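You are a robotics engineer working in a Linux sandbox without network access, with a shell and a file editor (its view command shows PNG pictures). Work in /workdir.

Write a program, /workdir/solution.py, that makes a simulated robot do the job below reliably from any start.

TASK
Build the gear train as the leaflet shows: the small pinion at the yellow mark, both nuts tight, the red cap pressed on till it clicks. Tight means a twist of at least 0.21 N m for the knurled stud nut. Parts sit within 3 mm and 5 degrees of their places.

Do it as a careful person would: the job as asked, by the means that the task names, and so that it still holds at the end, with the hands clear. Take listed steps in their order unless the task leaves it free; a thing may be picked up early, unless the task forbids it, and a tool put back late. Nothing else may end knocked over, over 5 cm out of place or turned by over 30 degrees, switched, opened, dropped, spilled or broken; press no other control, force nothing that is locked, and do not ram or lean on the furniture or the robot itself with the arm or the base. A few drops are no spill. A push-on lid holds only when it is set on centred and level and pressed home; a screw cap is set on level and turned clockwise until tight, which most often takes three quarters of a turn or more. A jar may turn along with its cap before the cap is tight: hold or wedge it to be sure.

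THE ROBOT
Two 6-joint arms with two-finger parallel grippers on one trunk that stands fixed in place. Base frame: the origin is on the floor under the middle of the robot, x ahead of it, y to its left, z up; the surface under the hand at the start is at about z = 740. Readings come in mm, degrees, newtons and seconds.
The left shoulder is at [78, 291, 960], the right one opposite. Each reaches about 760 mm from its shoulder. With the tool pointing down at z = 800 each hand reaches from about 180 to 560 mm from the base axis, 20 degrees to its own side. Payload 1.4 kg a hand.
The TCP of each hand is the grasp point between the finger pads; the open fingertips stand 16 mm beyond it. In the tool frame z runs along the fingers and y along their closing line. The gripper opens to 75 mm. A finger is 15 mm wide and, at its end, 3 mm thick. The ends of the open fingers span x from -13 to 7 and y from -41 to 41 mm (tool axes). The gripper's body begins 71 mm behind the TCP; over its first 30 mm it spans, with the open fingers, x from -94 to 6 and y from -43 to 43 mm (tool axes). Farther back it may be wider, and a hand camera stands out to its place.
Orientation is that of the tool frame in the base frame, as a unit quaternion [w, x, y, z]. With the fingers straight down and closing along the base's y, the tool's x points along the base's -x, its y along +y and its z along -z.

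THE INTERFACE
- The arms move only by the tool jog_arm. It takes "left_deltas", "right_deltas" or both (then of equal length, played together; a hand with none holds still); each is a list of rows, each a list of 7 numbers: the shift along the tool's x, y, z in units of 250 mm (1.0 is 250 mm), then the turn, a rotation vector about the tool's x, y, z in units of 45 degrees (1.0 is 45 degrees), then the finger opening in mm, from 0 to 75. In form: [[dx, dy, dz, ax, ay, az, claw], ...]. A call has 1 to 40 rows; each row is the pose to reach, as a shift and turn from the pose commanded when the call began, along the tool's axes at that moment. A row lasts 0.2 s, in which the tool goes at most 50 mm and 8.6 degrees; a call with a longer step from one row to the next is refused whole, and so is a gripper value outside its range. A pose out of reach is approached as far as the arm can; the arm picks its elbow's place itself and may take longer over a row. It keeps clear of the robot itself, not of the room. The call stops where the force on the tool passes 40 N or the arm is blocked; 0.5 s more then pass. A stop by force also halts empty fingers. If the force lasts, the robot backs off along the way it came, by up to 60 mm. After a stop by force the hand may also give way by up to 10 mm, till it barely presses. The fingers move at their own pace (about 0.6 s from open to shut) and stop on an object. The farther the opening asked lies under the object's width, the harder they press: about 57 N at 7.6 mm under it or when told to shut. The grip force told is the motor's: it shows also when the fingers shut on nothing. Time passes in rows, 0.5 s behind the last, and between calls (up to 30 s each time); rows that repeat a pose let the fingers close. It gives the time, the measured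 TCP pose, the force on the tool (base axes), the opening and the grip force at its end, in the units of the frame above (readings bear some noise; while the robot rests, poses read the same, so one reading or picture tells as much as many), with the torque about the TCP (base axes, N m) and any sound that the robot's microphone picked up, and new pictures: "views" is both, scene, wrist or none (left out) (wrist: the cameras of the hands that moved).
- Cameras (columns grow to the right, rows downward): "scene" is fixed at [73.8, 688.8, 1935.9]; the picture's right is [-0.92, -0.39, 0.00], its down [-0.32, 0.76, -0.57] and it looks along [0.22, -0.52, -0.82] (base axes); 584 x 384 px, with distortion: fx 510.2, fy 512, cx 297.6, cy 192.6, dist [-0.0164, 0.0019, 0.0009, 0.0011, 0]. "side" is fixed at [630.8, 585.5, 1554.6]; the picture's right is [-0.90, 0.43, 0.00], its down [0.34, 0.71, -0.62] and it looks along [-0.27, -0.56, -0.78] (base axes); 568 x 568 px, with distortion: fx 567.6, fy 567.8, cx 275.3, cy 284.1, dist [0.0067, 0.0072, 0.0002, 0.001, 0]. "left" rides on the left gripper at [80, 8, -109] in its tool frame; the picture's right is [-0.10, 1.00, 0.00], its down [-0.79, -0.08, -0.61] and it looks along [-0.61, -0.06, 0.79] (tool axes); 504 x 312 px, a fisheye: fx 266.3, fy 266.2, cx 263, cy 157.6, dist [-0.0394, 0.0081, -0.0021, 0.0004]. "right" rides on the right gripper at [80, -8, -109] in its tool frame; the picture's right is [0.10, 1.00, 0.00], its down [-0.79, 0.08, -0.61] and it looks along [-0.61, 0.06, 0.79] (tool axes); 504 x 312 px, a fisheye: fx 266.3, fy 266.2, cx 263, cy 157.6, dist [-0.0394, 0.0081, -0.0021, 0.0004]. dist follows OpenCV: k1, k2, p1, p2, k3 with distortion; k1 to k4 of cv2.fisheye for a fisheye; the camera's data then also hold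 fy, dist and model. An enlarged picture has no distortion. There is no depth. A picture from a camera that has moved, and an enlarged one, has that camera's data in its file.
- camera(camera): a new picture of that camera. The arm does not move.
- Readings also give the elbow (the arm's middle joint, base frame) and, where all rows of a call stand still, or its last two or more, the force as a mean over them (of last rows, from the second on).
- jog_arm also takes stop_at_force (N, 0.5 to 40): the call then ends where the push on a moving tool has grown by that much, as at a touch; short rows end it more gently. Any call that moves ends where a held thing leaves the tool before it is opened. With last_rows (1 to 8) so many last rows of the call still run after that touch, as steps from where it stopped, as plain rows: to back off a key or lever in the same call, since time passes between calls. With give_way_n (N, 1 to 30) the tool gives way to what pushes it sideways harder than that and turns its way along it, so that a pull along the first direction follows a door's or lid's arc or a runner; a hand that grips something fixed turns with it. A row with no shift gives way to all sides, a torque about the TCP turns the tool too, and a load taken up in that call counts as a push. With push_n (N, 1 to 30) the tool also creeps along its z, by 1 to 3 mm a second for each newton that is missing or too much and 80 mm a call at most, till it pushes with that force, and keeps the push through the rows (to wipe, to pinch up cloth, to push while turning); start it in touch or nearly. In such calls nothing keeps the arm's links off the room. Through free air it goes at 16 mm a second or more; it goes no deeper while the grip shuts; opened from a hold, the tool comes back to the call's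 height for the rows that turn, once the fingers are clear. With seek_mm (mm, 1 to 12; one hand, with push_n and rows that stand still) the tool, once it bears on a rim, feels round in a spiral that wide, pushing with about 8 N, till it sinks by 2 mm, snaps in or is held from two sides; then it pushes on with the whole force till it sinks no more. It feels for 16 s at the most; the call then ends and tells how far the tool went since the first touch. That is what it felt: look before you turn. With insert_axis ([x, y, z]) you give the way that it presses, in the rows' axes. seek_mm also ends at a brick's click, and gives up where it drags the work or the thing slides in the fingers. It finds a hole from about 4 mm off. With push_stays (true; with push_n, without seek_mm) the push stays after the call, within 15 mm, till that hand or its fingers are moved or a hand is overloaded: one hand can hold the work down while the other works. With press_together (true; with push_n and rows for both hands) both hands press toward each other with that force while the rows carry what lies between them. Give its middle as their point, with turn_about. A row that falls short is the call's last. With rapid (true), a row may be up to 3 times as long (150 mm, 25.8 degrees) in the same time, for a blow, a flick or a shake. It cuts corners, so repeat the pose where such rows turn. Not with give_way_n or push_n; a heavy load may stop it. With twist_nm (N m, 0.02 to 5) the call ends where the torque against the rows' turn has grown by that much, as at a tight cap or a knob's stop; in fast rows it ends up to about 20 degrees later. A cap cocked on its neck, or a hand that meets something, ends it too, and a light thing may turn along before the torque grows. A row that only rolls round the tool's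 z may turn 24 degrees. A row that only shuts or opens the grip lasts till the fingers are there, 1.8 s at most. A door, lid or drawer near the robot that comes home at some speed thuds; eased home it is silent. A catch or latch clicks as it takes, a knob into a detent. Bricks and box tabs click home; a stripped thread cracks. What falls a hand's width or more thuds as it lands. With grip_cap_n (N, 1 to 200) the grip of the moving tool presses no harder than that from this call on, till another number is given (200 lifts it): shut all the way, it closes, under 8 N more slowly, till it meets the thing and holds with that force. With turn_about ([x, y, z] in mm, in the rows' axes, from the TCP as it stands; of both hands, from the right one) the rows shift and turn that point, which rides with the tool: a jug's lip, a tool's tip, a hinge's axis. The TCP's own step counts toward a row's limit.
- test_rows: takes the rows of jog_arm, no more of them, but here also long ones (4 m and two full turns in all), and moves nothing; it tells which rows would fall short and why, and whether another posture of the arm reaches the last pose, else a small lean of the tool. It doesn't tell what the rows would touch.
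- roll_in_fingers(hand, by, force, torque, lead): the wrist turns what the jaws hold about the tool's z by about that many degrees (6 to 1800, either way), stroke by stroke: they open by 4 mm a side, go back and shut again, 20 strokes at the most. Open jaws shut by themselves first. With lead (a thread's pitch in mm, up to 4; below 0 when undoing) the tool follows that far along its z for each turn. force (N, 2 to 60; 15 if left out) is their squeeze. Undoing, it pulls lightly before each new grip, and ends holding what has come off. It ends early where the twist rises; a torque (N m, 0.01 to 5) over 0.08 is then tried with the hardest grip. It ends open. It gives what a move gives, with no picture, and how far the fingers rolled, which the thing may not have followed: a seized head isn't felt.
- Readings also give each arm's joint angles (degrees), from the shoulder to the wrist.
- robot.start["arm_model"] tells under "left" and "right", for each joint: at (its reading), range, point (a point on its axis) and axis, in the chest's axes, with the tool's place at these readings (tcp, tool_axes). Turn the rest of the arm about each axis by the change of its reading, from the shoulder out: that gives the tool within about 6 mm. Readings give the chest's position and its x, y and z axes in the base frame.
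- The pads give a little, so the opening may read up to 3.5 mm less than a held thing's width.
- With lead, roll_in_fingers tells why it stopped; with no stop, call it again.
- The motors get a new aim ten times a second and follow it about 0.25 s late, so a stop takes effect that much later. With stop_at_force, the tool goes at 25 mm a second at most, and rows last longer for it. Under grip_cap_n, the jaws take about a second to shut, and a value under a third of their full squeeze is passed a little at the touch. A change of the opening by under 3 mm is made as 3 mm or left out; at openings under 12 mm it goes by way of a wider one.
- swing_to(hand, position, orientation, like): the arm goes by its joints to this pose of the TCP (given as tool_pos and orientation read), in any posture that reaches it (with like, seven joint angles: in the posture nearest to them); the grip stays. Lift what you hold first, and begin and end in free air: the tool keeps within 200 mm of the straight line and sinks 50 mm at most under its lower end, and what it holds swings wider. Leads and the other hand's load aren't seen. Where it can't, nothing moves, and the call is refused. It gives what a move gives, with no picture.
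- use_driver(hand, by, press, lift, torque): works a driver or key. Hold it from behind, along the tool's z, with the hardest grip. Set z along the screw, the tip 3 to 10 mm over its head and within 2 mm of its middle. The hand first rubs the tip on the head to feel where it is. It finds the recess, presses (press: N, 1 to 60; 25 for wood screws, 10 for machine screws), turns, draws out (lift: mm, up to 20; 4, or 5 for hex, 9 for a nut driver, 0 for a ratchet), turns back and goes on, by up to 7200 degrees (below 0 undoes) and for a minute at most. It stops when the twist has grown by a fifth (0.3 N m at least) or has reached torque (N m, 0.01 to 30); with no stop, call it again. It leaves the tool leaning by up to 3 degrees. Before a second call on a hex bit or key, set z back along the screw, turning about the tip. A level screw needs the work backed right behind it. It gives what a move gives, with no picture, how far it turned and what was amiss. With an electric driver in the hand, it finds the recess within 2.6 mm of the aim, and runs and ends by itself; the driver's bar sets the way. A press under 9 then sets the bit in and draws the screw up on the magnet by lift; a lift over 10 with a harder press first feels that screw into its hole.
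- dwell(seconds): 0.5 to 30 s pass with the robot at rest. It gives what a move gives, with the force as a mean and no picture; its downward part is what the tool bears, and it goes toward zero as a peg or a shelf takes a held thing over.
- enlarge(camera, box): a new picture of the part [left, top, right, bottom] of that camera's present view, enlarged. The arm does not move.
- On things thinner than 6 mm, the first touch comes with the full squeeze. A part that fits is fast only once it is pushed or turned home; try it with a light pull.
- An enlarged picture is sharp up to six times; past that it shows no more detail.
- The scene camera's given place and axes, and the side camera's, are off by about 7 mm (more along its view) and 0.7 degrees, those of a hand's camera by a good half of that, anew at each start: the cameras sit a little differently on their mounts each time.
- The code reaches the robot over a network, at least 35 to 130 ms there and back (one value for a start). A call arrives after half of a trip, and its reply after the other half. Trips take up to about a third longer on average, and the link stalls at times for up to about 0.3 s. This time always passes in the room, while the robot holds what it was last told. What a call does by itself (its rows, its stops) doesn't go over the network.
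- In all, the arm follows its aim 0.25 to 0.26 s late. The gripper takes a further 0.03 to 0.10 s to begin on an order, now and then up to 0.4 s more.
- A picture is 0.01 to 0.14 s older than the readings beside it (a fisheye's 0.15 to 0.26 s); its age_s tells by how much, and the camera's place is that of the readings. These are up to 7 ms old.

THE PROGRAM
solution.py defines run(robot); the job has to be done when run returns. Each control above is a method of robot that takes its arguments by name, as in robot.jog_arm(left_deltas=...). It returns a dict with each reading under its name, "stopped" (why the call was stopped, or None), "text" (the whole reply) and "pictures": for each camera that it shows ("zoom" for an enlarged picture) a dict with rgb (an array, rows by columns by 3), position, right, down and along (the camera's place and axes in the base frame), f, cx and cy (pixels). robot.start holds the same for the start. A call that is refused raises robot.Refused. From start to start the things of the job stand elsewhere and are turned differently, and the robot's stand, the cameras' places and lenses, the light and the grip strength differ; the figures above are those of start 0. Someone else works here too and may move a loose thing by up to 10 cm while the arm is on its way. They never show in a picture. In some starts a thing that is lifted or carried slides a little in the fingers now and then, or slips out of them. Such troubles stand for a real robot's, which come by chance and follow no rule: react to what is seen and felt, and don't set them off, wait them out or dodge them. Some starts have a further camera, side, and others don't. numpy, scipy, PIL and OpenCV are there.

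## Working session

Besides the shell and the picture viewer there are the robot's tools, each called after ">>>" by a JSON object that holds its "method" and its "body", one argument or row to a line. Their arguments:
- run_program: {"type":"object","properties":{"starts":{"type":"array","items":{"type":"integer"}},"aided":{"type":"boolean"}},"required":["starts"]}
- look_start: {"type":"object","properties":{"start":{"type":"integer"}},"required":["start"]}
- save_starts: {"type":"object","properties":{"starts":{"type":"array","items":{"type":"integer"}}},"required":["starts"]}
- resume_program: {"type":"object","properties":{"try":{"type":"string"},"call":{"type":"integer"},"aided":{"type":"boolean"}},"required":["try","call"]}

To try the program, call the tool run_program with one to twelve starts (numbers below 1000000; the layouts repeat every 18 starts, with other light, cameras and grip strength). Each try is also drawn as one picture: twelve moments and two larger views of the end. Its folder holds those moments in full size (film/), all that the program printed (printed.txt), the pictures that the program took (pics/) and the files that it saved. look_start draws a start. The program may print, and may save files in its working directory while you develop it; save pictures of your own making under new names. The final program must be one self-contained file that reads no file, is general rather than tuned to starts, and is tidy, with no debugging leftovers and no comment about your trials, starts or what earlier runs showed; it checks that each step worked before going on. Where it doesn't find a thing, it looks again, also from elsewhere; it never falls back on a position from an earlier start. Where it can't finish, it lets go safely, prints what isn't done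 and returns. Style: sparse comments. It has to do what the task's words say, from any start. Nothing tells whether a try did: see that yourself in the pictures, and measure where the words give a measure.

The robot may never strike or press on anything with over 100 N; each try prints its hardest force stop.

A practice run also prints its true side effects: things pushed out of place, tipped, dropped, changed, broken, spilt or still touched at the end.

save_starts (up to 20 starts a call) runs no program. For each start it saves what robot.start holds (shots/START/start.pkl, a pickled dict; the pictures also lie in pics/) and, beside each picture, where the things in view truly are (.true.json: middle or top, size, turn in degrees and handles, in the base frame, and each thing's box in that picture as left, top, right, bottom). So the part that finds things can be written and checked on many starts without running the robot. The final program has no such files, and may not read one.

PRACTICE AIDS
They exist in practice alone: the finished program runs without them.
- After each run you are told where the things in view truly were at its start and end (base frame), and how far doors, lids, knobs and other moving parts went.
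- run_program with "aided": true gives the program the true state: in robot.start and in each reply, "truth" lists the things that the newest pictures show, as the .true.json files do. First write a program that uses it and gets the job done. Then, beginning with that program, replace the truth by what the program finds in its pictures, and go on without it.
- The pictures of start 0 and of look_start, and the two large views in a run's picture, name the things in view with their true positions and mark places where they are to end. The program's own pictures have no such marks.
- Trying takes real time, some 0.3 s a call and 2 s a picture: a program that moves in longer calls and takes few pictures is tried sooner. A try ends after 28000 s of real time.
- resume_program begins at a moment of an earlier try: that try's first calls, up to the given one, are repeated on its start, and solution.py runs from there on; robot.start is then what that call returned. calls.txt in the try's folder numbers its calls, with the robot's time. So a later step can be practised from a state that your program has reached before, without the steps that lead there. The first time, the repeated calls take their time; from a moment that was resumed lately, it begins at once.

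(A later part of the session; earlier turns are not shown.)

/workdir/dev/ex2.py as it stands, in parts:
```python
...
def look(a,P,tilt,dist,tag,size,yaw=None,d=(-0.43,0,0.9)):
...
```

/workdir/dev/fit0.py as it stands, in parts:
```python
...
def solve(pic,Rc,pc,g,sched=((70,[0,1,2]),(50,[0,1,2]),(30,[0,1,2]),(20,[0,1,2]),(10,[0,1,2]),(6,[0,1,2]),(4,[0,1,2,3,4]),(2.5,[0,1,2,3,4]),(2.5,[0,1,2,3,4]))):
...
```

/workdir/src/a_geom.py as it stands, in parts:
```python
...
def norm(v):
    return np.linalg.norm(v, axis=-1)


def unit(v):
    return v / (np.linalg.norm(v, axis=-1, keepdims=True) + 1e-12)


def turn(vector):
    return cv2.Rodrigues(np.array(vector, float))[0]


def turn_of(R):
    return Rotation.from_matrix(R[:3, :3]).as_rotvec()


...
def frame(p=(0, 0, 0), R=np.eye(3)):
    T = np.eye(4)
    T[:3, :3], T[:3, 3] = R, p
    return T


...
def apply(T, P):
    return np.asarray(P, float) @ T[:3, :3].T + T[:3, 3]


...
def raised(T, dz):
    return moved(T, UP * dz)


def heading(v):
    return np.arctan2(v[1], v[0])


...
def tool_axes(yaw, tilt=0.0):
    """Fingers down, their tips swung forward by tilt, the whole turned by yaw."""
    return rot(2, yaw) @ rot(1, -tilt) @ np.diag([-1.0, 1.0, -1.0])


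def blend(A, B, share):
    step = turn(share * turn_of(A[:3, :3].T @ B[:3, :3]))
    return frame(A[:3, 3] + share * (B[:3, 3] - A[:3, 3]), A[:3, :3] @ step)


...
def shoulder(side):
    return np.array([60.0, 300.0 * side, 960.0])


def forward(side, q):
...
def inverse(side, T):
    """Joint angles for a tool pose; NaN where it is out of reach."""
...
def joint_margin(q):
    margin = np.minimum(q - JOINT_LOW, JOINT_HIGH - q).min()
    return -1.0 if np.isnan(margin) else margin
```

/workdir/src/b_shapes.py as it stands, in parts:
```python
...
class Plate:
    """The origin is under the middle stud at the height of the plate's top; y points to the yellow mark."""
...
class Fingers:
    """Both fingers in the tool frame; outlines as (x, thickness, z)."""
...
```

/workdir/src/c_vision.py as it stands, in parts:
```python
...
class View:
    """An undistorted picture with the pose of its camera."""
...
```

```bash
cd /workdir; cat > src/d_calib.py <<'E'


# ---------------------------------------------------------------- calibration

def twist(T):
    return np.r_[turn_of(T), T[:3, 3]]


def gravity_load(q):
    """About how much the arm's weight loads each joint; 1 is stretched out level."""
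    pitch = np.cumsum(q[1:4])
    hand = rot(1, pitch[2]) @ rot(0, q[4]) @ rot(2, q[5]) @ [0.06, 0, 0.6]
    wrist = hand[0] + 0.7 * np.sin(pitch[2])
    elbow = 0.4 * wrist + np.sin(pitch[1] - 0.24)
    return np.array([0, 0.5 * elbow + 0.9 * np.sin(pitch[0]), elbow, wrist, -hand[1], 0])


class Calibration:
    """Where one hand truly is, given its readings.

    Unknowns, all found from pictures of the plate: joint offsets, joint sag, the mount's tilt and height, and a
    small twist at the tool.
    """
    mean = np.r_[np.zeros(6), 0, 0.3, 0, 1.0, 1.0, 0, 0, -0.4, 0, np.zeros(6)]
    spread = np.r_[0.6, 1.2, 1.2, 2, 1.5, 2.5, 0.01, 0.5, 0.5, 0.6, 0.7, 0.01, 0.3, 0.4, 1.5, [0.2] * 3, [0.7] * 3]
    slack = np.r_[np.array([0.2, 0.2, 0.3]) * DEG, 0.7, 0.8, 0.7]

    def __init__(self, side):
        self.side, self.x, self.sightings = side, self.mean.copy(), []

    def terms(self, x):
        pivot = frame(shoulder(self.side))
        mount = pivot @ frame(UP * x[14], turn([x[12] * DEG, x[13] * DEG, 0])) @ inv(pivot)
        return x[:6] * DEG, x[6:12] * DEG, mount, frame(x[18:], turn(x[15:18] * DEG))

    def true_pose(self, q, terms=None):
        offset, sag, mount, tool = terms or self.terms(self.x)
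        return mount @ forward(self.side, q + offset + sag * gravity_load(q)) @ tool

    def joints(self, T):
        offset, sag, mount, tool = self.terms(self.x)
        q = inverse(self.side, inv(mount) @ T @ inv(tool)) - offset
        return q - sag * gravity_load(q - sag * gravity_load(q))

    def add(self, q, plate_in_hand, information):
        covariance = np.linalg.inv(information + 1e-4 * np.eye(6)) + np.diag(self.slack ** 2)
        self.sightings.append((q, plate_in_hand, np.linalg.cholesky(np.linalg.inv(covariance)).T))

    def misfit(self, x, plate):
        terms = self.terms(x)
        r = [W @ twist(inv(self.true_pose(q, terms)) @ plate @ inv(seen)) for q, seen, W in self.sightings]
        return np.concatenate([v / (1 + v @ v / 12) ** 0.25 for v in r] + [(x - self.mean) / self.spread])


def calibrate(calibrations, plate):
    """Adjusts the hands' calibrations and the plate's place together; gives the plate's pose."""
    def plate_at(y):
        return frame([y[0], y[1], Plate.level], rot(2, y[2] * DEG))

    y, n = np.r_[plate[:2, 3], heading(plate[:, 0]) / DEG], len(Calibration.mean)
    for _ in range(10):
        blocks, misfits = [], []
        for k, c in enumerate(calibrations):
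            r = c.misfit(c.x, plate_at(y))
            J = np.zeros((len(r), 3 + n * len(calibrations)))
            for i, e in enumerate(np.eye(3 + n) * 1e-4):
                J[:, i if i < 3 else i + k * n] = (c.misfit(c.x + e[3:], plate_at(y + e[:3])) - r) / 1e-4
            blocks.append(J)
            misfits.append(r)
        J, r = np.vstack(blocks), np.concatenate(misfits)
        step = np.linalg.solve(J.T @ J + 1e-6 * np.eye(J.shape[1]), J.T @ r)
        y = y - step[:3]
        for k, c in enumerate(calibrations):
            c.x = c.x - step[3 + k * n:3 + (k + 1) * n]
        if norm(J @ step) < 0.3:
            break
    return plate_at(y)
E
cat > src/f_arm.py <<'E'


# ---------------------------------------------------------------- one arm

class Setback(Exception):
    """A step went wrong in a way that calls for a fresh look."""


# Fine moves end with each joint turning this way, so that friction and backlash always act alike.
APPROACH = np.array([1, 1, 1, -1, 1, 1])
FRICTION = np.array([0.3, 0.65, 0.55, 0.45, 0.3, 0.35]) * DEG
RUN_UP = np.array([1.2, 2.2, 1.8, 1.8, 1.2, 1.8]) * DEG
CRUISE = TABLE + 135


def camera_axes(picture):
    U, _, V = np.linalg.svd(np.c_[picture["right"], picture["down"], picture["along"]])
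    return U @ V


class Arm:
    def __init__(self, robot, name):
        self.robot, self.name, self.side = robot, name, 1 if name == "left" else -1
        self.calibration = Calibration(self.side)
        self.note(robot.start)
        self.command, self.exact, self.claw = self.reading, False, 75.0
        self.lag = APPROACH * FRICTION
        self.lens = robot.start["pictures"][name]
        self.mount = inv(self.reading) @ frame(self.lens["position"], camera_axes(self.lens))

    def note(self, reply):
        attitude = Rotation.from_quat(np.roll(reply[self.name + "_orientation"], -1)).as_matrix()
        self.reading = frame(reply[self.name + "_tool_pos"], attitude)
        self.q = inverse(self.side, self.reading)
        self.opening, self.force = reply[self.name + "_grip_width"], np.array(reply[self.name + "_ft_force"])
        self.reply = reply

    @property
    def pose(self):
        return self.calibration.true_pose(self.q)

    @property
    def fingers(self):
        return Fingers(self.opening), self.pose

    def rows(self, poses, claws):
        steps = [twist(inv(self.command) @ T) for T in poses]
        return [[*map(float, s[3:] / 250), *map(float, s[:3] / (45 * DEG)), float(c)] for s, c in zip(steps, claws)]

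    def follow(self, path, claws=None, **options):
        """Plays joint angles row by row; tells whether they ran to their end."""
        poses = [forward(self.side, q) for q in path]
        claws = [self.claw] * len(poses) if claws is None else claws
        for k in range(0, len(poses), 40):
            rows = self.rows(poses[k:k + 40], claws[k:k + 40])
            self.note(self.robot.jog_arm(**{self.name + "_deltas": rows}, **options))
            self.command, self.claw = poses[k:k + 40][-1], claws[k:k + 40][-1]
            log_move(self, options)  # DEV
            if self.reply["stopped"] or "out of reach" in self.reply["text"]:
                self.command, self.exact = self.reading, False
                return False
        return True

    def ramp(self, goal, start=None, speed=1.0, straight=False, least=1):
        """Joint rows from start to goal that begin and end softly."""
        start = inverse(self.side, self.command) if start is None else start
        A, B = forward(self.side, start), forward(self.side, goal)
        fine = np.linspace(0, 1, 25)
        path = start + fine[:, None] * (goal - start)
        if straight:
            lined = np.array([inverse(self.side, frame(blend(A, B, s)[:3, 3], forward(self.side, q)[:3, :3]))
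                              for s, q in zip(fine, path)])
            if all(joint_margin(q) > -3 * DEG for q in lined) and np.abs(np.diff(lined, axis=0)).max() < 20 * DEG:
                path = lined
        poses = [forward(self.side, q) for q in path]
        steps = np.array([twist(inv(a) @ b) for a, b in zip(poses, poses[1:])])
        cost = np.r_[0, np.cumsum(np.maximum(norm(steps[:, 3:]) / 28, norm(steps[:, :3]) / (5 * DEG)) + 1e-6)]
        t = np.linspace(0, 1, max(least, int(np.ceil(cost[-1] / speed + 0.8 * np.sqrt(cost[-1])))) + 1)[1:]
        return list(np.array([np.interp(t * t * (3 - 2 * t) * cost[-1], cost, j) for j in path.T]).T)

    def joints(self, T):
        q = self.calibration.joints(T)
        if joint_margin(q) < -2 * DEG:
            raise Setback("a pose is out of reach")
        return q

    def route(self, waypoints, speed=1.0):
        path = [inverse(self.side, self.command)]
        for q in waypoints:
            path += self.ramp(q, path[-1], speed, straight=True)
        return path[1:]

    def go(self, *poses, speed=1.0):
        if not self.follow(self.route([self.joints(T) for T in poses], speed)):
            raise Setback("a move was stopped")

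    def settle(self, T, via=(), speed=1.0, gain=0.7):
        """Comes to rest at T from a little above, and learns how far the joints trail their command there."""
        goal = self.joints(T)
        run_up = goal + self.lag - APPROACH * RUN_UP
        path = self.route([self.joints(V) for V in via] + [run_up], speed)
        path += [goal + self.lag - APPROACH * RUN_UP * s for s in (1, 0.8, 0.6, 0.42, 0.27, 0.15, 0.06, 0, 0)]
        if not self.follow(path):
            raise Setback("a move was stopped")
        self.lag = self.lag + gain * (goal - self.q)

    def lower(self, poses, **options):
        """Goes on from where settle ended, through true poses."""
        return self.follow([self.joints(T) + self.lag for T in poses], **options)

    def grip(self, claw, force=None):
        options = {"grip_cap_n": force} if force else {}
        return self.follow([inverse(self.side, self.command)] * 3, [claw] * 3, **options)

    def resync(self):
        """After a stop the commanded pose is only roughly known; this pins it down again, in free air."""
        if not self.exact:
            x, y, z, w = Rotation.from_matrix(self.command[:3, :3]).as_quat()
            try:
                self.note(self.robot.swing_to(hand=self.name, position=self.command[:3, 3].tolist(),
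                                              orientation=[w, x, y, z], like=list(self.reply[self.name + "_joint angles"])))
                self.exact = not self.reply["stopped"]
                log_move(self, "resync")  # DEV
            except self.robot.Refused:
                pass

    def picture(self, a, b, half):
        """A square picture round the ray (a, b, 1) of the camera."""
        def pixel(a, b):
            r = np.hypot(a, b) + 1e-9
            angle = np.arctan(r)
            scale = angle * np.polyval([*self.lens["dist"][::-1], 1], angle ** 2) / r
            return self.lens["f"] * a * scale + self.lens["cx"], self.lens["fy"] * b * scale + self.lens["cy"]

        height, width = self.lens["rgb"].shape[:2]
        (u0, v0), (u1, v1) = pixel(a - half, b), pixel(a + half, b)
        v, u0 = np.clip((v0 + v1) / 2, 8, height - 8), np.clip(u0, 0, width - 60)
        box = [u0, v - 8, np.clip(u1, u0 + 60, width), v + 8]
        reply = self.robot.enlarge(camera=self.name, box=[int(round(c)) for c in box])
        log_picture(self, reply)  # DEV
        return reply["pictures"]["zoom"]

    def view(self, point, radius):
        camera = self.pose @ self.mount
        x, y, z = apply(inv(camera), point)
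        z = max(z, 40)
        return View(self.picture(x / z, y / z, np.clip(radius / z, 0.17, 1.0)), camera)
E
cat > src/g_plan.py <<'E'


# ---------------------------------------------------------------- planning

class Kind:
    """How a kind of part is held: its width there, how far above its foot the fingers end, and the squeeze."""

    def __init__(self, name, width, clear, squeeze):
        self.name, self.shape, self.width, self.clear, self.squeeze = name, SHAPES[name], width, clear, squeeze


KINDS = {k.name: k for k in (
    Kind("bush", 16, 20, 15), Kind("pinion", 35, 2.5, 20), Kind("short spacer", 25, 2.5, 15),
    Kind("long spacer", 25, 8, 15), Kind("double gear", 35, 16, 45), Kind("brass gear", 30, 14.5, 45),
    Kind("tie bar", 28, 2, 30), Kind("nut", 28, 6, 20), Kind("cap", 19, 4, 20))}
PAD_TIP = np.array([1.5, 0, 16])


def grasp(kind, yaw, tilt, along=0.0):
    """The tool's pose in the frame of an upright part."""
    R = tool_axes(yaw, tilt)
    return frame(np.array([along, 0, kind.clear + 5.6 * abs(np.sin(tilt))]) - R @ PAD_TIP, R)


def hand_points(side, opening):
    """Points on the skin of fingers, gripper body and camera, in the tool frame."""
    points = []
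    for z, x, thick in ((16, -5, 3), (4, -15, 5), (-11, -25, 8), (-25, -35, 13), (-45, -55, 22), (-62, -75, 26)):
        points += [(a, s * (opening / 2 + t), z) for a in np.linspace(7, x, 2 if z > 0 else 4) for t in (0, thick) for s in (-1, 1)]
    points += [(x, y, z) for x in np.linspace(-94, 8, 6) for y in np.linspace(-50, 50, 7) for z in (-71, -105)]
    points += [(80 + x, 8 * side + y, -109 + z) for x in (-16, 0, 18) for y in (-15, 0, 15) for z in (-18, 14)]
    points += [(x, y, -112) for x in (20, 35, 50) for y in (-12, 12)]
    return np.array(points, float)


def block(T, half, radius, top):
    """An obstacle standing on the table: a rounded rectangle up to the height top."""
    return [*T[:2, 3], heading(T[:, 0]), *half, radius, top]


def blocks_of(kind, T):
    shape, z = kind.shape, T[2, 3]
    if isinstance(shape, Bar):
        return [block(T, (58, 4), 10, z + shape.height)]
    if abs(T[2, 2]) < 0.9:
        return [block(T @ frame(UP * shape.height / 2), (0, 0), np.hypot(shape.radius, shape.height / 2), TABLE + 2 * shape.radius)]
    if T[2, 2] < 0:
        return [block(T, (0, 0), shape.radius + 3, z)]
    margin = 4.8 if shape.pitch else 0.2
    wide = shape.outer[shape.outer[:, 0] >= shape.radius - 0.1, 1].max()
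    return [block(T, (0, 0), shape.radius + margin, z + wide), block(T, (0, 0), kind.width / 2, z + shape.height)]


PLATFORM = block(frame(), (165, 480), 0, 865)


def clearance(P, blocks):
    x, y, yaw, hx, hy, radius, top = np.array(blocks, float).T
    dx, dy, c, s = P[:, :1] - x, P[:, 1:2] - y, np.cos(yaw), np.sin(yaw)
    aside = np.hypot(np.maximum(np.abs(c * dx + s * dy) - hx, 0), np.maximum(np.abs(c * dy - s * dx) - hy, 0)) - radius
    return np.maximum(aside, P[:, 2:] - top).min()


def pose_cost(arm, T, skin, blocks, need=4.0):
    """How awkward it is to come down to T from cruising height; infinite where it can't be done."""
    q = arm.calibration.joints(T)
    margin = joint_margin(q)
    if margin < 4 * DEG or joint_margin(arm.calibration.joints(raised(T, max(CRUISE - T[2, 3], 20)))) < 1 * DEG:
        return np.inf
    P = apply(T, skin)
    room = min(clearance(P, blocks), P[skin[:, 2] < -20, 2].min() - TABLE - 5)
    if room < need:
        return np.inf
    return (q[5] / 1.2) ** 2 + (q[4] / 0.6) ** 2 + 3 * max(0, 1 - margin / (14 * DEG)) ** 2 + 4 * max(0, 1 - room / 15) ** 2


def bearing(arm, p):
    return heading(p[:3] - shoulder(arm.side))


def viewpoint(arm, spot, distance, blocks, yaw=0.0, least_slant=10):
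    """A tool pose from which the camera sees the spot clear of the fingers."""
    skin = hand_points(arm.side, 75)
    for far in (1.0, 1.15, 1.3, 1.5):
        for slant in range(least_slant, 50, 5):
            R = tool_axes(bearing(arm, spot) + yaw, (slant - 7) * DEG)
            T = frame(spot - R @ (arm.mount[:3, 3] + far * distance * unit(arm.mount[:3, :3] @ [0, -0.58, 1])), R)
            if T[2, 3] > CRUISE - 10 and np.isfinite(pose_cost(arm, T, skin, blocks, 15)) and arm.calibration.joints(T)[3] < 81 * DEG:
                return T
    return None
E
cat > dev/hooks.py <<'E'
import pickle
np.set_printoptions(precision=2, suppress=True, linewidth=200)
LOG, TXT = [], []
def say(*a):
    t = LAST.get('time', 0)
    TXT.append('%5.0f c%d p%d ' % (t, LAST.get('calls', 0), LAST.get('pics', 0)) + ' '.join('%.2f' % x if isinstance(x, (float, np.floating)) else str(x) for x in a))
    open('trace.txt', 'a').write(TXT[-1] + '\n')
LAST = {}
def log_move(arm, options):
    r = arm.reply; LAST['time'] = r['time']; LAST['calls'] = LAST.get('calls', 0) + 1
    extra = [l for l in r['text'].split('\n') if l.strip() and not l.startswith(('time', 'left_', 'right_', 'chest', 'left joints', 'right joints', 'truth'))]
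    LOG.append(dict(kind='move', arm=arm.name, time=r['time'], q=arm.q, command=arm.command, claw=arm.claw, opening=arm.opening, force=arm.force, torque=r[arm.name + '_torque'], grasp=r[arm.name + '_grasp_force'], extra=extra, options=options, stopped=r['stopped']))
    if r['stopped'] or extra: say('  reply', arm.name, r['stopped'], [e[:250] for e in extra])
def log_picture(arm, reply):
    p = dict(reply['pictures']['zoom']); p['rgb'] = cv2.imencode('.png', p['rgb'])[1]; LAST['pics'] = LAST.get('pics', 0) + 1; LAST['calls'] = LAST.get('calls', 0) + 1
    LAST['truth'] = reply.get('truth')
    LOG.append(dict(kind='zoom', n=LAST['pics'], arm=arm.name, time=LAST.get('time'), pic=p, q=arm.q, tool=arm.pose, mount=arm.mount, opening=arm.opening, truth=reply.get('truth'), fits=[]))
def log_fit(name, T, hiders=(), back=1, **more):
    Z = [e for e in LOG if e['kind'] == 'zoom']
    for e in Z[-back:]: e['fits'].append((name, T, more))
def log_save(): pickle.dump(LOG, open('log.pkl', 'wb'))
E
cat > build.py <<'E'
import glob,sys
final='final' in sys.argv
src=''.join(open(f).read() for f in sorted(glob.glob('/workdir/src/*.py')))
if final:
    src=''.join(l for l in src.splitlines(True) if not l.rstrip().endswith('# DEV'))
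else:
    src+='\n\n'+open('/workdir/dev/hooks.py').read()
    for a in sys.argv[1:]: src+='\n\n'+open(a).read()
    src+='''

_run = run
def run(robot):
    try: _run(robot)
    except Exception:
        import traceback; say(traceback.format_exc()); raise
    finally: log_save()
'''
open('/workdir/solution.py','w').write(src);compile(src,'solution.py','exec');print(len(src.splitlines()),'lines')
E
echo ok
```

```text
ok
```

```bash
cd /workdir && ls -la . src dev && cat build.py dev/hooks.py && cat src/a_geom.py src/b_shapes.py
```

```text
.:
total 44
drwxr-xr-x  8 agent agent 4096 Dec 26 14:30 .
drwxr-xr-x 22 root  root  4096 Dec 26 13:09 ..
-rw-r--r--  1 agent agent  614 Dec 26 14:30 build.py
drwxr-xr-x  2 agent agent 4096 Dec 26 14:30 dev
drwxr-xr-x  2 agent agent 4096 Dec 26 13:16 pics
drwxr-xr-x 28 agent agent 4096 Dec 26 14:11 runs
drwxr-xr-x 20 agent agent 4096 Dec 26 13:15 shots
-rw-r--r--  1 agent agent 8048 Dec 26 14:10 solution.py
drwxr-xr-x  2 agent agent 4096 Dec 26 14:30 src
drwxr-xr-x  3 agent agent 4096 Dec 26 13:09 start0

dev:
total 362576
drwxr-xr-x 2 agent agent      4096 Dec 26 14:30 .
drwxr-xr-x 8 agent agent      4096 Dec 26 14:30 ..
-rw-r--r-- 1 agent agent      2198 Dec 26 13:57 ba.py
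-rw-r--r-- 1 agent agent 112001239 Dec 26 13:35 ba0.pkl
-rw-r--r-- 1 agent agent      1695 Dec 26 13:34 ba0.py
-rw-r--r-- 1 agent agent      3521 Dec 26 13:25 base.py
-rw-r--r-- 1 agent agent      7116 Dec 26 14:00 cal.pkl
-rw-r--r-- 1 agent agent      2626 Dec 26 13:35 cal0.py
-rw-r--r-- 1 agent agent      2253 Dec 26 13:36 cal1.py
-rw-r--r-- 1 agent agent       273 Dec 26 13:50 data.py
-rw-r--r-- 1 agent agent    705077 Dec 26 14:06 det0.pkl
-rw-r--r-- 1 agent agent    700958 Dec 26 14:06 det1.pkl
-rw-r--r-- 1 agent agent      1636 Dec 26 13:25 ex2.py
-rw-r--r-- 1 agent agent      1842 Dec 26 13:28 ex3.py
-rw-r--r-- 1 agent agent      1529 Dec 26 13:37 ex4.py
-rw-r--r-- 1 agent agent      1056 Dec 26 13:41 ex5.py
-rw-r--r-- 1 agent agent      3391 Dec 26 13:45 ex6.py
-rw-r--r-- 1 agent agent      2442 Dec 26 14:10 ex7.py
-rw-r--r-- 1 agent agent  36605296 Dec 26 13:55 fing.pkl
-rw-r--r-- 1 agent agent      5085 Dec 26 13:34 fit0.py
-rw-r--r-- 1 agent agent      1635 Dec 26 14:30 hooks.py
-rw-r--r-- 1 agent agent      1357 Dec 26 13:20 kin.py
-rw-r--r-- 1 agent agent      1197 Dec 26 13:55 lib.py
-rw-r--r-- 1 agent agent      4214 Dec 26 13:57 mount.pkl
-rw-r--r-- 1 agent agent    214512 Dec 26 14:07 obs.pkl
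-rw-r--r-- 1 agent agent       216 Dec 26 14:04 parts.pkl
-rw-r--r-- 1 agent agent 110259533 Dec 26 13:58 plates.pkl
-rw-r--r-- 1 agent agent 110259567 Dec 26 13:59 plates2.pkl
-rw-r--r-- 1 agent agent       759 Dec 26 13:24 sheet.py
-rw-r--r-- 1 agent agent    339591 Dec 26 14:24 sweeps.pkl
-rw-r--r-- 1 agent agent       769 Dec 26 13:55 t1.py
-rw-r--r-- 1 agent agent       793 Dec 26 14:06 t10.py
-rw-r--r-- 1 agent agent       665 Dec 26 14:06 t11.py
-rw-r--r-- 1 agent agent      2540 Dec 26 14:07 t12.py
-rw-r--r-- 1 agent agent      2485 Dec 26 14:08 t13.py
-rw-r--r-- 1 agent agent       872 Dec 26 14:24 t14.py
-rw-r--r-- 1 agent agent       735 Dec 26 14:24 t15.py
-rw-r--r-- 1 agent agent      2133 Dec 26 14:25 t16.py
-rw-r--r-- 1 agent agent      2909 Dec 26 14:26 t17.py
-rw-r--r-- 1 agent agent       694 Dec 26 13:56 t2.py
-rw-r--r-- 1 agent agent      1030 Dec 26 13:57 t3.py
-rw-r--r-- 1 agent agent      1622 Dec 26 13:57 t4.py
-rw-r--r-- 1 agent agent       934 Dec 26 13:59 t5.py
-rw-r--r-- 1 agent agent      1367 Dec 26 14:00 t6.py
-rw-r--r-- 1 agent agent      4715 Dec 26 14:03 t7.py
-rw-r--r-- 1 agent agent       460 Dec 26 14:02 t8.py
-rw-r--r-- 1 agent agent      1009 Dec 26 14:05 t9.py

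src:
total 64
drwxr-xr-x 2 agent agent 4096 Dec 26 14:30 .
drwxr-xr-x 8 agent agent 4096 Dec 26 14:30 ..
-rw-r--r-- 1 agent agent 3172 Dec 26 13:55 a_geom.py
-rw-r--r-- 1 agent agent 9161 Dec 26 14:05 b_shapes.py
-rw-r--r-- 1 agent agent 8193 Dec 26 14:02 c_vision.py
-rw-r--r-- 1 agent agent 3363 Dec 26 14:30 d_calib.py
-rw-r--r-- 1 agent agent 5078 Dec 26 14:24 e_find.py
-rw-r--r-- 1 agent agent 6953 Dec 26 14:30 f_arm.py
-rw-r--r-- 1 agent agent 4148 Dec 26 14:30 g_plan.py
import glob,sys
final='final' in sys.argv
src=''.join(open(f).read() for f in sorted(glob.glob('/workdir/src/*.py')))
if final:
    src=''.join(l for l in src.splitlines(True) if not l.rstrip().endswith('# DEV'))
else:
    src+='\n\n'+open('/workdir/dev/hooks.py').read()
    for a in sys.argv[1:]: src+='\n\n'+open(a).read()
    src+='''

_run = run
def run(robot):
    try: _run(robot)
    except Exception:
        import traceback; say(traceback.format_exc()); raise
    finally: log_save()
'''
open('/workdir/solution.py','w').write(src);compile(src,'solution.py','exec');print(len(src.splitlines()),'lines')
import pickle
np.set_printoptions(precision=2, suppress=True, linewidth=200)
LOG, TXT = [], []
def say(*a):
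    t = LAST.get('time', 0)
    TXT.append('%5.0f c%d p%d ' % (t, LAST.get('calls', 0), LAST.get('pics', 0)) + ' '.join('%.2f' % x if isinstance(x, (float, np.floating)) else str(x) for x in a))
    open('trace.txt', 'a').write(TXT[-1] + '\n')
LAST = {}
def log_move(arm, options):
    r = arm.reply; LAST['time'] = r['time']; LAST['calls'] = LAST.get('calls', 0) + 1
    extra = [l for l in r['text'].split('\n') if l.strip() and not l.startswith(('time', 'left_', 'right_', 'chest', 'left joints', 'right joints', 'truth'))]
    LOG.append(dict(kind='move', arm=arm.name, time=r['time'], q=arm.q, command=arm.command, claw=arm.claw, opening=arm.opening, force=arm.force, torque=r[arm.name + '_torque'], grasp=r[arm.name + '_grasp_force'], extra=extra, options=options, stopped=r['stopped']))
    if r['stopped'] or extra: say('  reply', arm.name, r['stopped'], [e[:250] for e in extra])
def log_picture(arm, reply):
    p = dict(reply['pictures']['zoom']); p['rgb'] = cv2.imencode('.png', p['rgb'])[1]; LAST['pics'] = LAST.get('pics', 0) + 1; LAST['calls'] = LAST.get('calls', 0) + 1
    LAST['truth'] = reply.get('truth')
    LOG.append(dict(kind='zoom', n=LAST['pics'], arm=arm.name, time=LAST.get('time'), pic=p, q=arm.q, tool=arm.pose, mount=arm.mount, opening=arm.opening, truth=reply.get('truth'), fits=[]))
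def log_fit(name, T, hiders=(), back=1, **more):
    Z = [e for e in LOG if e['kind'] == 'zoom']
    for e in Z[-back:]: e['fits'].append((name, T, more))
def log_save(): pickle.dump(LOG, open('log.pkl', 'wb'))
"""Assembles the feed gear train, guided by the two wrist cameras."""
import cv2
import numpy as np
from scipy.spatial.transform import Rotation

TABLE = 740.0
UP = np.array([0.0, 0.0, 1.0])
DEG = np.pi / 180


# ---------------------------------------------------------------- geometry

def norm(v):
    return np.linalg.norm(v, axis=-1)


def unit(v):
    return v / (np.linalg.norm(v, axis=-1, keepdims=True) + 1e-12)


def turn(vector):
    return cv2.Rodrigues(np.array(vector, float))[0]


def turn_of(R):
    return Rotation.from_matrix(R[:3, :3]).as_rotvec()


def rot(axis, angle):
    c, s = np.cos(angle), np.sin(angle)
    return np.array([[[1, 0, 0], [0, c, -s], [0, s, c]],
                     [[c, 0, s], [0, 1, 0], [-s, 0, c]],
                     [[c, -s, 0], [s, c, 0], [0, 0, 1]]][axis], float)


def frame(p=(0, 0, 0), R=np.eye(3)):
    T = np.eye(4)
    T[:3, :3], T[:3, 3] = R, p
    return T


def inv(T):
    return frame(-T[:3, :3].T @ T[:3, 3], T[:3, :3].T)


def apply(T, P):
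    return np.asarray(P, float) @ T[:3, :3].T + T[:3, 3]


def moved(T, shift):
    return frame(T[:3, 3] + shift, T[:3, :3])


def raised(T, dz):
    return moved(T, UP * dz)


def heading(v):
    return np.arctan2(v[1], v[0])


def wrap(angle, period=2 * np.pi):
    return (angle + period / 2) % period - period / 2


def lean(T):
    return np.arccos(np.clip(T[2, 2], -1, 1))


def tool_axes(yaw, tilt=0.0):
    """Fingers down, their tips swung forward by tilt, the whole turned by yaw."""
    return rot(2, yaw) @ rot(1, -tilt) @ np.diag([-1.0, 1.0, -1.0])


def blend(A, B, share):
    step = turn(share * turn_of(A[:3, :3].T @ B[:3, :3]))
    return frame(A[:3, 3] + share * (B[:3, 3] - A[:3, 3]), A[:3, :3] @ step)


JOINT_LOW = np.radians([-148, -88, 22, -88, -88, -118])
JOINT_HIGH = np.radians([148, 118, 175, 88, 88, 118])
WRIST_TO_TCP = np.array([44.0, 0.0, 166.3])


def shoulder(side):
    return np.array([60.0, 300.0 * side, 960.0])


def forward(side, q):
    R, p = rot(2, q[0]), shoulder(side)
    for link, angle in zip(([20, 0, 0], [0, 0, 264], [-60, 0, 245]), q[1:4]):
        p = p + R @ link
        R = R @ rot(1, angle)
    p = p + R @ [0, 0, 74]
    R = R @ rot(0, q[4]) @ rot(2, q[5])
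    return frame(p + R @ WRIST_TO_TCP, R)


def inverse(side, T):
    """Joint angles for a tool pose; NaN where it is out of reach."""
    w = apply(T, -WRIST_TO_TCP) - shoulder(side)
    yaw = heading(w)
    M, w = rot(2, -yaw) @ T[:3, :3], rot(2, -yaw) @ w
    pitch = np.arctan2(M[0, 2], M[2, 2]) % (2 * np.pi)
    N = rot(1, -pitch) @ M
    x, z = w[0] - 20 - 74 * np.sin(pitch), w[2] - 74 * np.cos(pitch)
    a, b = 264.0, np.hypot(60, 245)
    c = (x * x + z * z - a * a - b * b) / (2 * a * b)
    bend = np.arccos(c) if abs(c) <= 1 else np.nan
    upper = np.arctan2(x, z) - np.arctan2(b * np.sin(bend), a + b * np.cos(bend))
    elbow = bend + np.arctan2(60, 245)
    return np.array([yaw, upper, elbow, pitch - upper - elbow,
                     np.arctan2(-N[1, 2], N[2, 2]), np.arctan2(-N[0, 1], N[0, 0])])


def joint_margin(q):
    margin = np.minimum(q - JOINT_LOW, JOINT_HIGH - q).min()
    return -1.0 if np.isnan(margin) else margin


# ---------------------------------------------------------------- shapes
# edges(eye) gives rows of point, tangent and, for the green plate's borders,
# the way in which the picture gets redder. inside(P) tells what a shape hides.

def edge_rows(P, tangent, redder=(0, 0, 0)):
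    return np.hstack([P, np.broadcast_to(tangent, P.shape), np.broadcast_to(redder, P.shape)])


def line(a, b, step=2.0, redder=(0, 0, 0)):
    a, b = np.array(a, float), np.array(b, float)
    n = max(1, int(round(norm(b - a) / step)))
    return edge_rows(a + (np.arange(n)[:, None] + 0.5) / n * (b - a), unit(b - a), redder)


def ring(r, z, centre=(0, 0), arc=(0, 2 * np.pi)):
    n = int(np.clip(r * 4, 20, 56) * (arc[1] - arc[0]) / (2 * np.pi))
    a = arc[0] + (np.arange(n) + 0.5) / n * (arc[1] - arc[0])
    c, s = np.cos(a), np.sin(a)
    return edge_rows(np.c_[centre[0] + r * c, centre[1] + r * s, z + 0 * a], np.c_[-s, c, 0 * a])


def flanks(eye, r, z0, z1, centre=(0, 0)):
    """The two outlines of an upright cylinder."""
    v = eye[:2] - centre
    spread = np.arccos(min(r / (norm(v) + 1e-9), 1))
    feet = [centre + r * np.array([np.cos(a), np.sin(a)]) for a in heading(v) + np.array([-spread, spread])]
    return np.vstack([line([*f, z0], [*f, z1], 1.5) for f in feet])


def teeth(count, z, root, root_half, tip, tip_half):
    corners = np.array([[root, -root_half, z], [tip, -tip_half, z], [tip, tip_half, z], [root, root_half, z]])
    rows = []
    for k in range(count):
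        c = corners @ rot(2, 2 * np.pi * k / count).T
        following = rot(2, 2 * np.pi * (k + 1) / count) @ corners[0]
        rows += [line(c[0], c[1], 2.5), line(c[2], c[3], 2.5), line(c[3], following, 2.5)]
    return np.vstack(rows)


class Turned:
    """A round part: outer profile and bore as (radius, height) pairs, plus tooth outlines."""

    def __init__(self, outer, bore, rings, walls=(), wheels=()):
        self.outer, self.bore, self.walls = np.array(outer, float), np.array(bore, float), walls
        self.height, self.radius = self.outer[-1, 1], self.outer[:, 0].max()
        self.fixed = np.vstack([ring(r, z) for r, z in rings] + [teeth(*w) for w in wheels])
        self.period = 2 * np.pi / np.gcd.reduce([w[0] for w in wheels]) if wheels else 0.0
        self.pitch = 2 * np.pi / max(w[0] for w in wheels) if wheels else 0.0

    def edges(self, eye):
        return np.vstack([self.fixed] + [flanks(eye, *w) for w in self.walls])

    def inside(self, P):
        r, z = np.hypot(P[..., 0], P[..., 1]), P[..., 2]
        return ((z > 0.1) & (z < self.height - 0.1) & (r < np.interp(z, *self.outer.T[::-1]) - 0.15)
                & (r > np.interp(z, *self.bore.T[::-1]) + 0.15))


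class Bar:
    """The tie bar; x points to its round end."""
    height, radius, period, pitch = 10.0, 68.0, 2 * np.pi, 0.0

    def __init__(self, half=68.0, side=14.0, square=7.0, rounded=12.5, hole=5.3, chamfer=1.2):
        self.half, self.side, self.corners, self.hole, self.chamfer = half, side, (square, rounded), hole, chamfer
        rows = []
        for z in (0.0, self.height):
            rows += [line([square - half, s * side, z], [half - rounded, s * side, z], 3) for s in (-1, 1)]
            rows.append(line([-half, square - side, z], [-half, side - square, z]))
            for k, (sx, sy, r) in enumerate([(1, 1, rounded), (-1, 1, square), (-1, -1, square), (1, -1, rounded)]):
                rows.append(ring(r, z, (sx * (half - r), sy * (side - r)), (k * np.pi / 2, (k + 1) * np.pi / 2)))
        for at in ((-52, 0), (0, 0), (52, 0)):
            rows += [ring(hole + chamfer, 10, at), ring(hole, 10 - chamfer, at), ring(hole, chamfer, at)]
        self.fixed = np.vstack(rows)

    def edges(self, eye):
        return self.fixed

    def inside(self, P):
        corner, rise = np.where(P[..., 0] < 0, *self.corners), np.abs(P[..., 2] - 5)
        out = np.maximum(np.abs(P[..., :2]) - [self.half, self.side] + corner[..., None], 0)
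        hole = np.hypot(wrap(P[..., 0], 52), P[..., 1]) - np.maximum(rise - 5 + self.chamfer, 0)
        return (norm(out) < corner - 0.15) & (rise < 4.9) & (hole > self.hole + 0.15)


class Plate:
    """The origin is under the middle stud at the height of the plate's top; y points to the yellow mark."""
    level = TABLE + 23.8
    half, fillet, skirt, label = (51.92, 114.8), 5.4, 17.3, 4.8
    mark = (20.5, 90.65, 109.4)
    studs = {1: 64.2, 0: 58.7, -1: 64.2}
    shank, chamfer = 4.94, 0.7

    def __init__(self, with_studs=True):
        self.with_studs = with_studs

    def edges(self, eye):
        rows = []
        for axis in (0, 1):
            along = np.eye(3)[1 - axis] * (self.half[1 - axis] - 10)
            for out in np.eye(3)[axis] * [[-1], [1]]:
                side = out * self.half[axis]
                if eye @ out < self.half[axis]:
                    centre = side - (out + UP) * self.fillet
                    normal = unit(np.cross(along, centre - eye))
                    normal *= np.sign(normal @ out)
                    rim = centre + normal * self.fillet
                    rows.append(line(rim - along, rim + along, 4, normal))
                    continue
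                foot, print_top = side - UP * self.skirt, side - UP * self.label
                for a, b in [(-1, -0.65), (0.65, 1)] if out[0] < 0 else [(-1, 1)]:
                    rows.append(line(foot + a * along, foot + b * along, 6, out - UP))
                if out[0] < 0 and eye @ out > self.half[0] + 12:
                    rows.append(line(print_top - 0.53 * along, print_top + 0.53 * along, 4, -UP))
        x, y0, y1 = self.mark
        corners = np.array([[-x, y0, 0], [x, y0, 0], [x, y1, 0], [-x, y1, 0]])
        for a, b in zip(corners, np.roll(corners, -1, 0)):
            rows.append(line(a + unit(b - a) * 2, b - unit(b - a) * 2, 2, np.cross(UP, unit(b - a))))
        for k, top in self.studs.items() if self.with_studs else ():
            at, c = (0, 52 * k), self.chamfer
            rows += [flanks(eye, self.shank, 8, top - 2, at), ring(self.shank - c, top, at), ring(self.shank, top - c, at)]
        return np.vstack(rows)

    def inside(self, P):
        k = np.clip(np.round(P[..., 1] / 52), -1, 1)
        r = np.hypot(P[..., 0], P[..., 1] - 52 * k)
        return (P[..., 2] > 0) & (r < 4.8) & (P[..., 2] < np.where(k, 64.1, 58.5) - np.maximum(r - 3.9, 0))


class Fingers:
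    """Both fingers in the tool frame; outlines as (x, thickness, z)."""
    back = np.array([[7, 1, 16], [6.8, 2.82, 15.7], [6.8, 7.57, -11.2], [7.1, 10.5, -19], [6.8, 17.5, -35]])
    pad = np.array([[7, 0, 16], [-4.25, 0, 15.9], [-16.7, 0, 2], [-31, 0, -19.8]])

    def __init__(self, opening):
        self.opening = opening

    def edges(self, eye):
        rows = []
        for s in (-1, 1):
            for outline in (self.back, self.pad):
                P = (outline + [0, self.opening / 2, 0]) * [1, s, 1]
                rows += [line(a, b, 1.0) for a, b in zip(P, P[1:])]
        return np.vstack(rows)

    def inside(self, P, margin=0.5):
        x, t, z = P[..., 0], np.abs(P[..., 1]) - self.opening / 2, P[..., 2]
        return ((z < 16 + margin) & (z > -75) & (x < 7 + margin) & (t > -margin)
                & (x > np.interp(z, [-75, -25, 2, 16], [-85, -35, -17, -5]) - margin)
                & (t < np.interp(z, [-75, -45, -11, 16], [30, 24, 7.6, 3]) + margin))


def spacer(h):
    return Turned([(11.9, 0), (12.37, 0.5), (12.37, h - 0.6), (11.75, h)], [(9.1, 0), (8.1, 1), (8.1, h - 1), (9.1, h)],
                  [(8.1, h - 1), (9.1, h), (11.75, h), (12.37, h - 0.6), (12.37, 0.5), (8.1, 1)], [(12.37, 1.5, h - 1.5)])


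SMALL_TEETH, LARGE_TEETH = (13.33, 1.47, 16.42, 0.09), (33.17, 1.68, 36.14, 0.02)
SHAPES = {
    "bush": Turned([(12.9, 0), (12.9, 4), (7.88, 4.01), (7.88, 40.7), (6.9, 41.7)], [(5.2, 0), (5.2, 41.7)],
                   [(5.25, 41.7), (6.9, 41.7), (7.88, 40.7), (7.88, 4), (12.27, 4), (12.9, 3.4), (12.9, 0.3)],
                   [(7.88, 5, 40)]),
    "pinion": Turned([(13.3, 0), (13.3, 12)], [(9.1, 0), (8.1, 1), (8.1, 11), (9.1, 12)],
                     [(8.1, 11), (9.1, 12), (8.1, 1)], wheels=[(16, 12, *SMALL_TEETH)]),
    "short spacer": spacer(12.87),
    "long spacer": spacer(24.75),
    "double gear": Turned([(33.2, 0), (33.2, 12), (15.3, 12.01), (15.3, 34), (13.3, 37)],
                          [(8.1, 0), (8.1, 36), (9.1, 37)], [(8.1, 36), (9.1, 37)],
                          wheels=[(16, 37, *SMALL_TEETH), (36, 12.1, *LARGE_TEETH)]),
    "brass gear": Turned([(33.2, 0), (33.2, 12), (14.85, 12.01), (14.85, 23.35), (14.2, 24)],
                         [(8.1, 0), (8.1, 23), (9.1, 24)], [(8.1, 23), (9.1, 24), (14.2, 24), (14.85, 23.35), (14.85, 12.1)],
                         [(14.85, 13, 22.5)], [(36, 12.1, *LARGE_TEETH)]),
    "tie bar": Bar(),
    "nut": Turned([(10, 0), (10, 6.4), (13.8, 6.9), (13.8, 17), (12.6, 18)], [(5.25, 0), (5.25, 17), (6.27, 18)],
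                  [(5.25, 17), (6.27, 18), (12.6, 18), (13.4, 17.6), (13.8, 6.9)], [(13.8, 8, 16)]),
    "cap": Turned([(9.3, 0), (9.3, 13.5), (9, 14), (7, 16)], [(-1, 0), (-1, 16)], [(7, 16), (9, 14), (9.3, 0.75)],
                  [(9.3, 1, 13)]),
}
```

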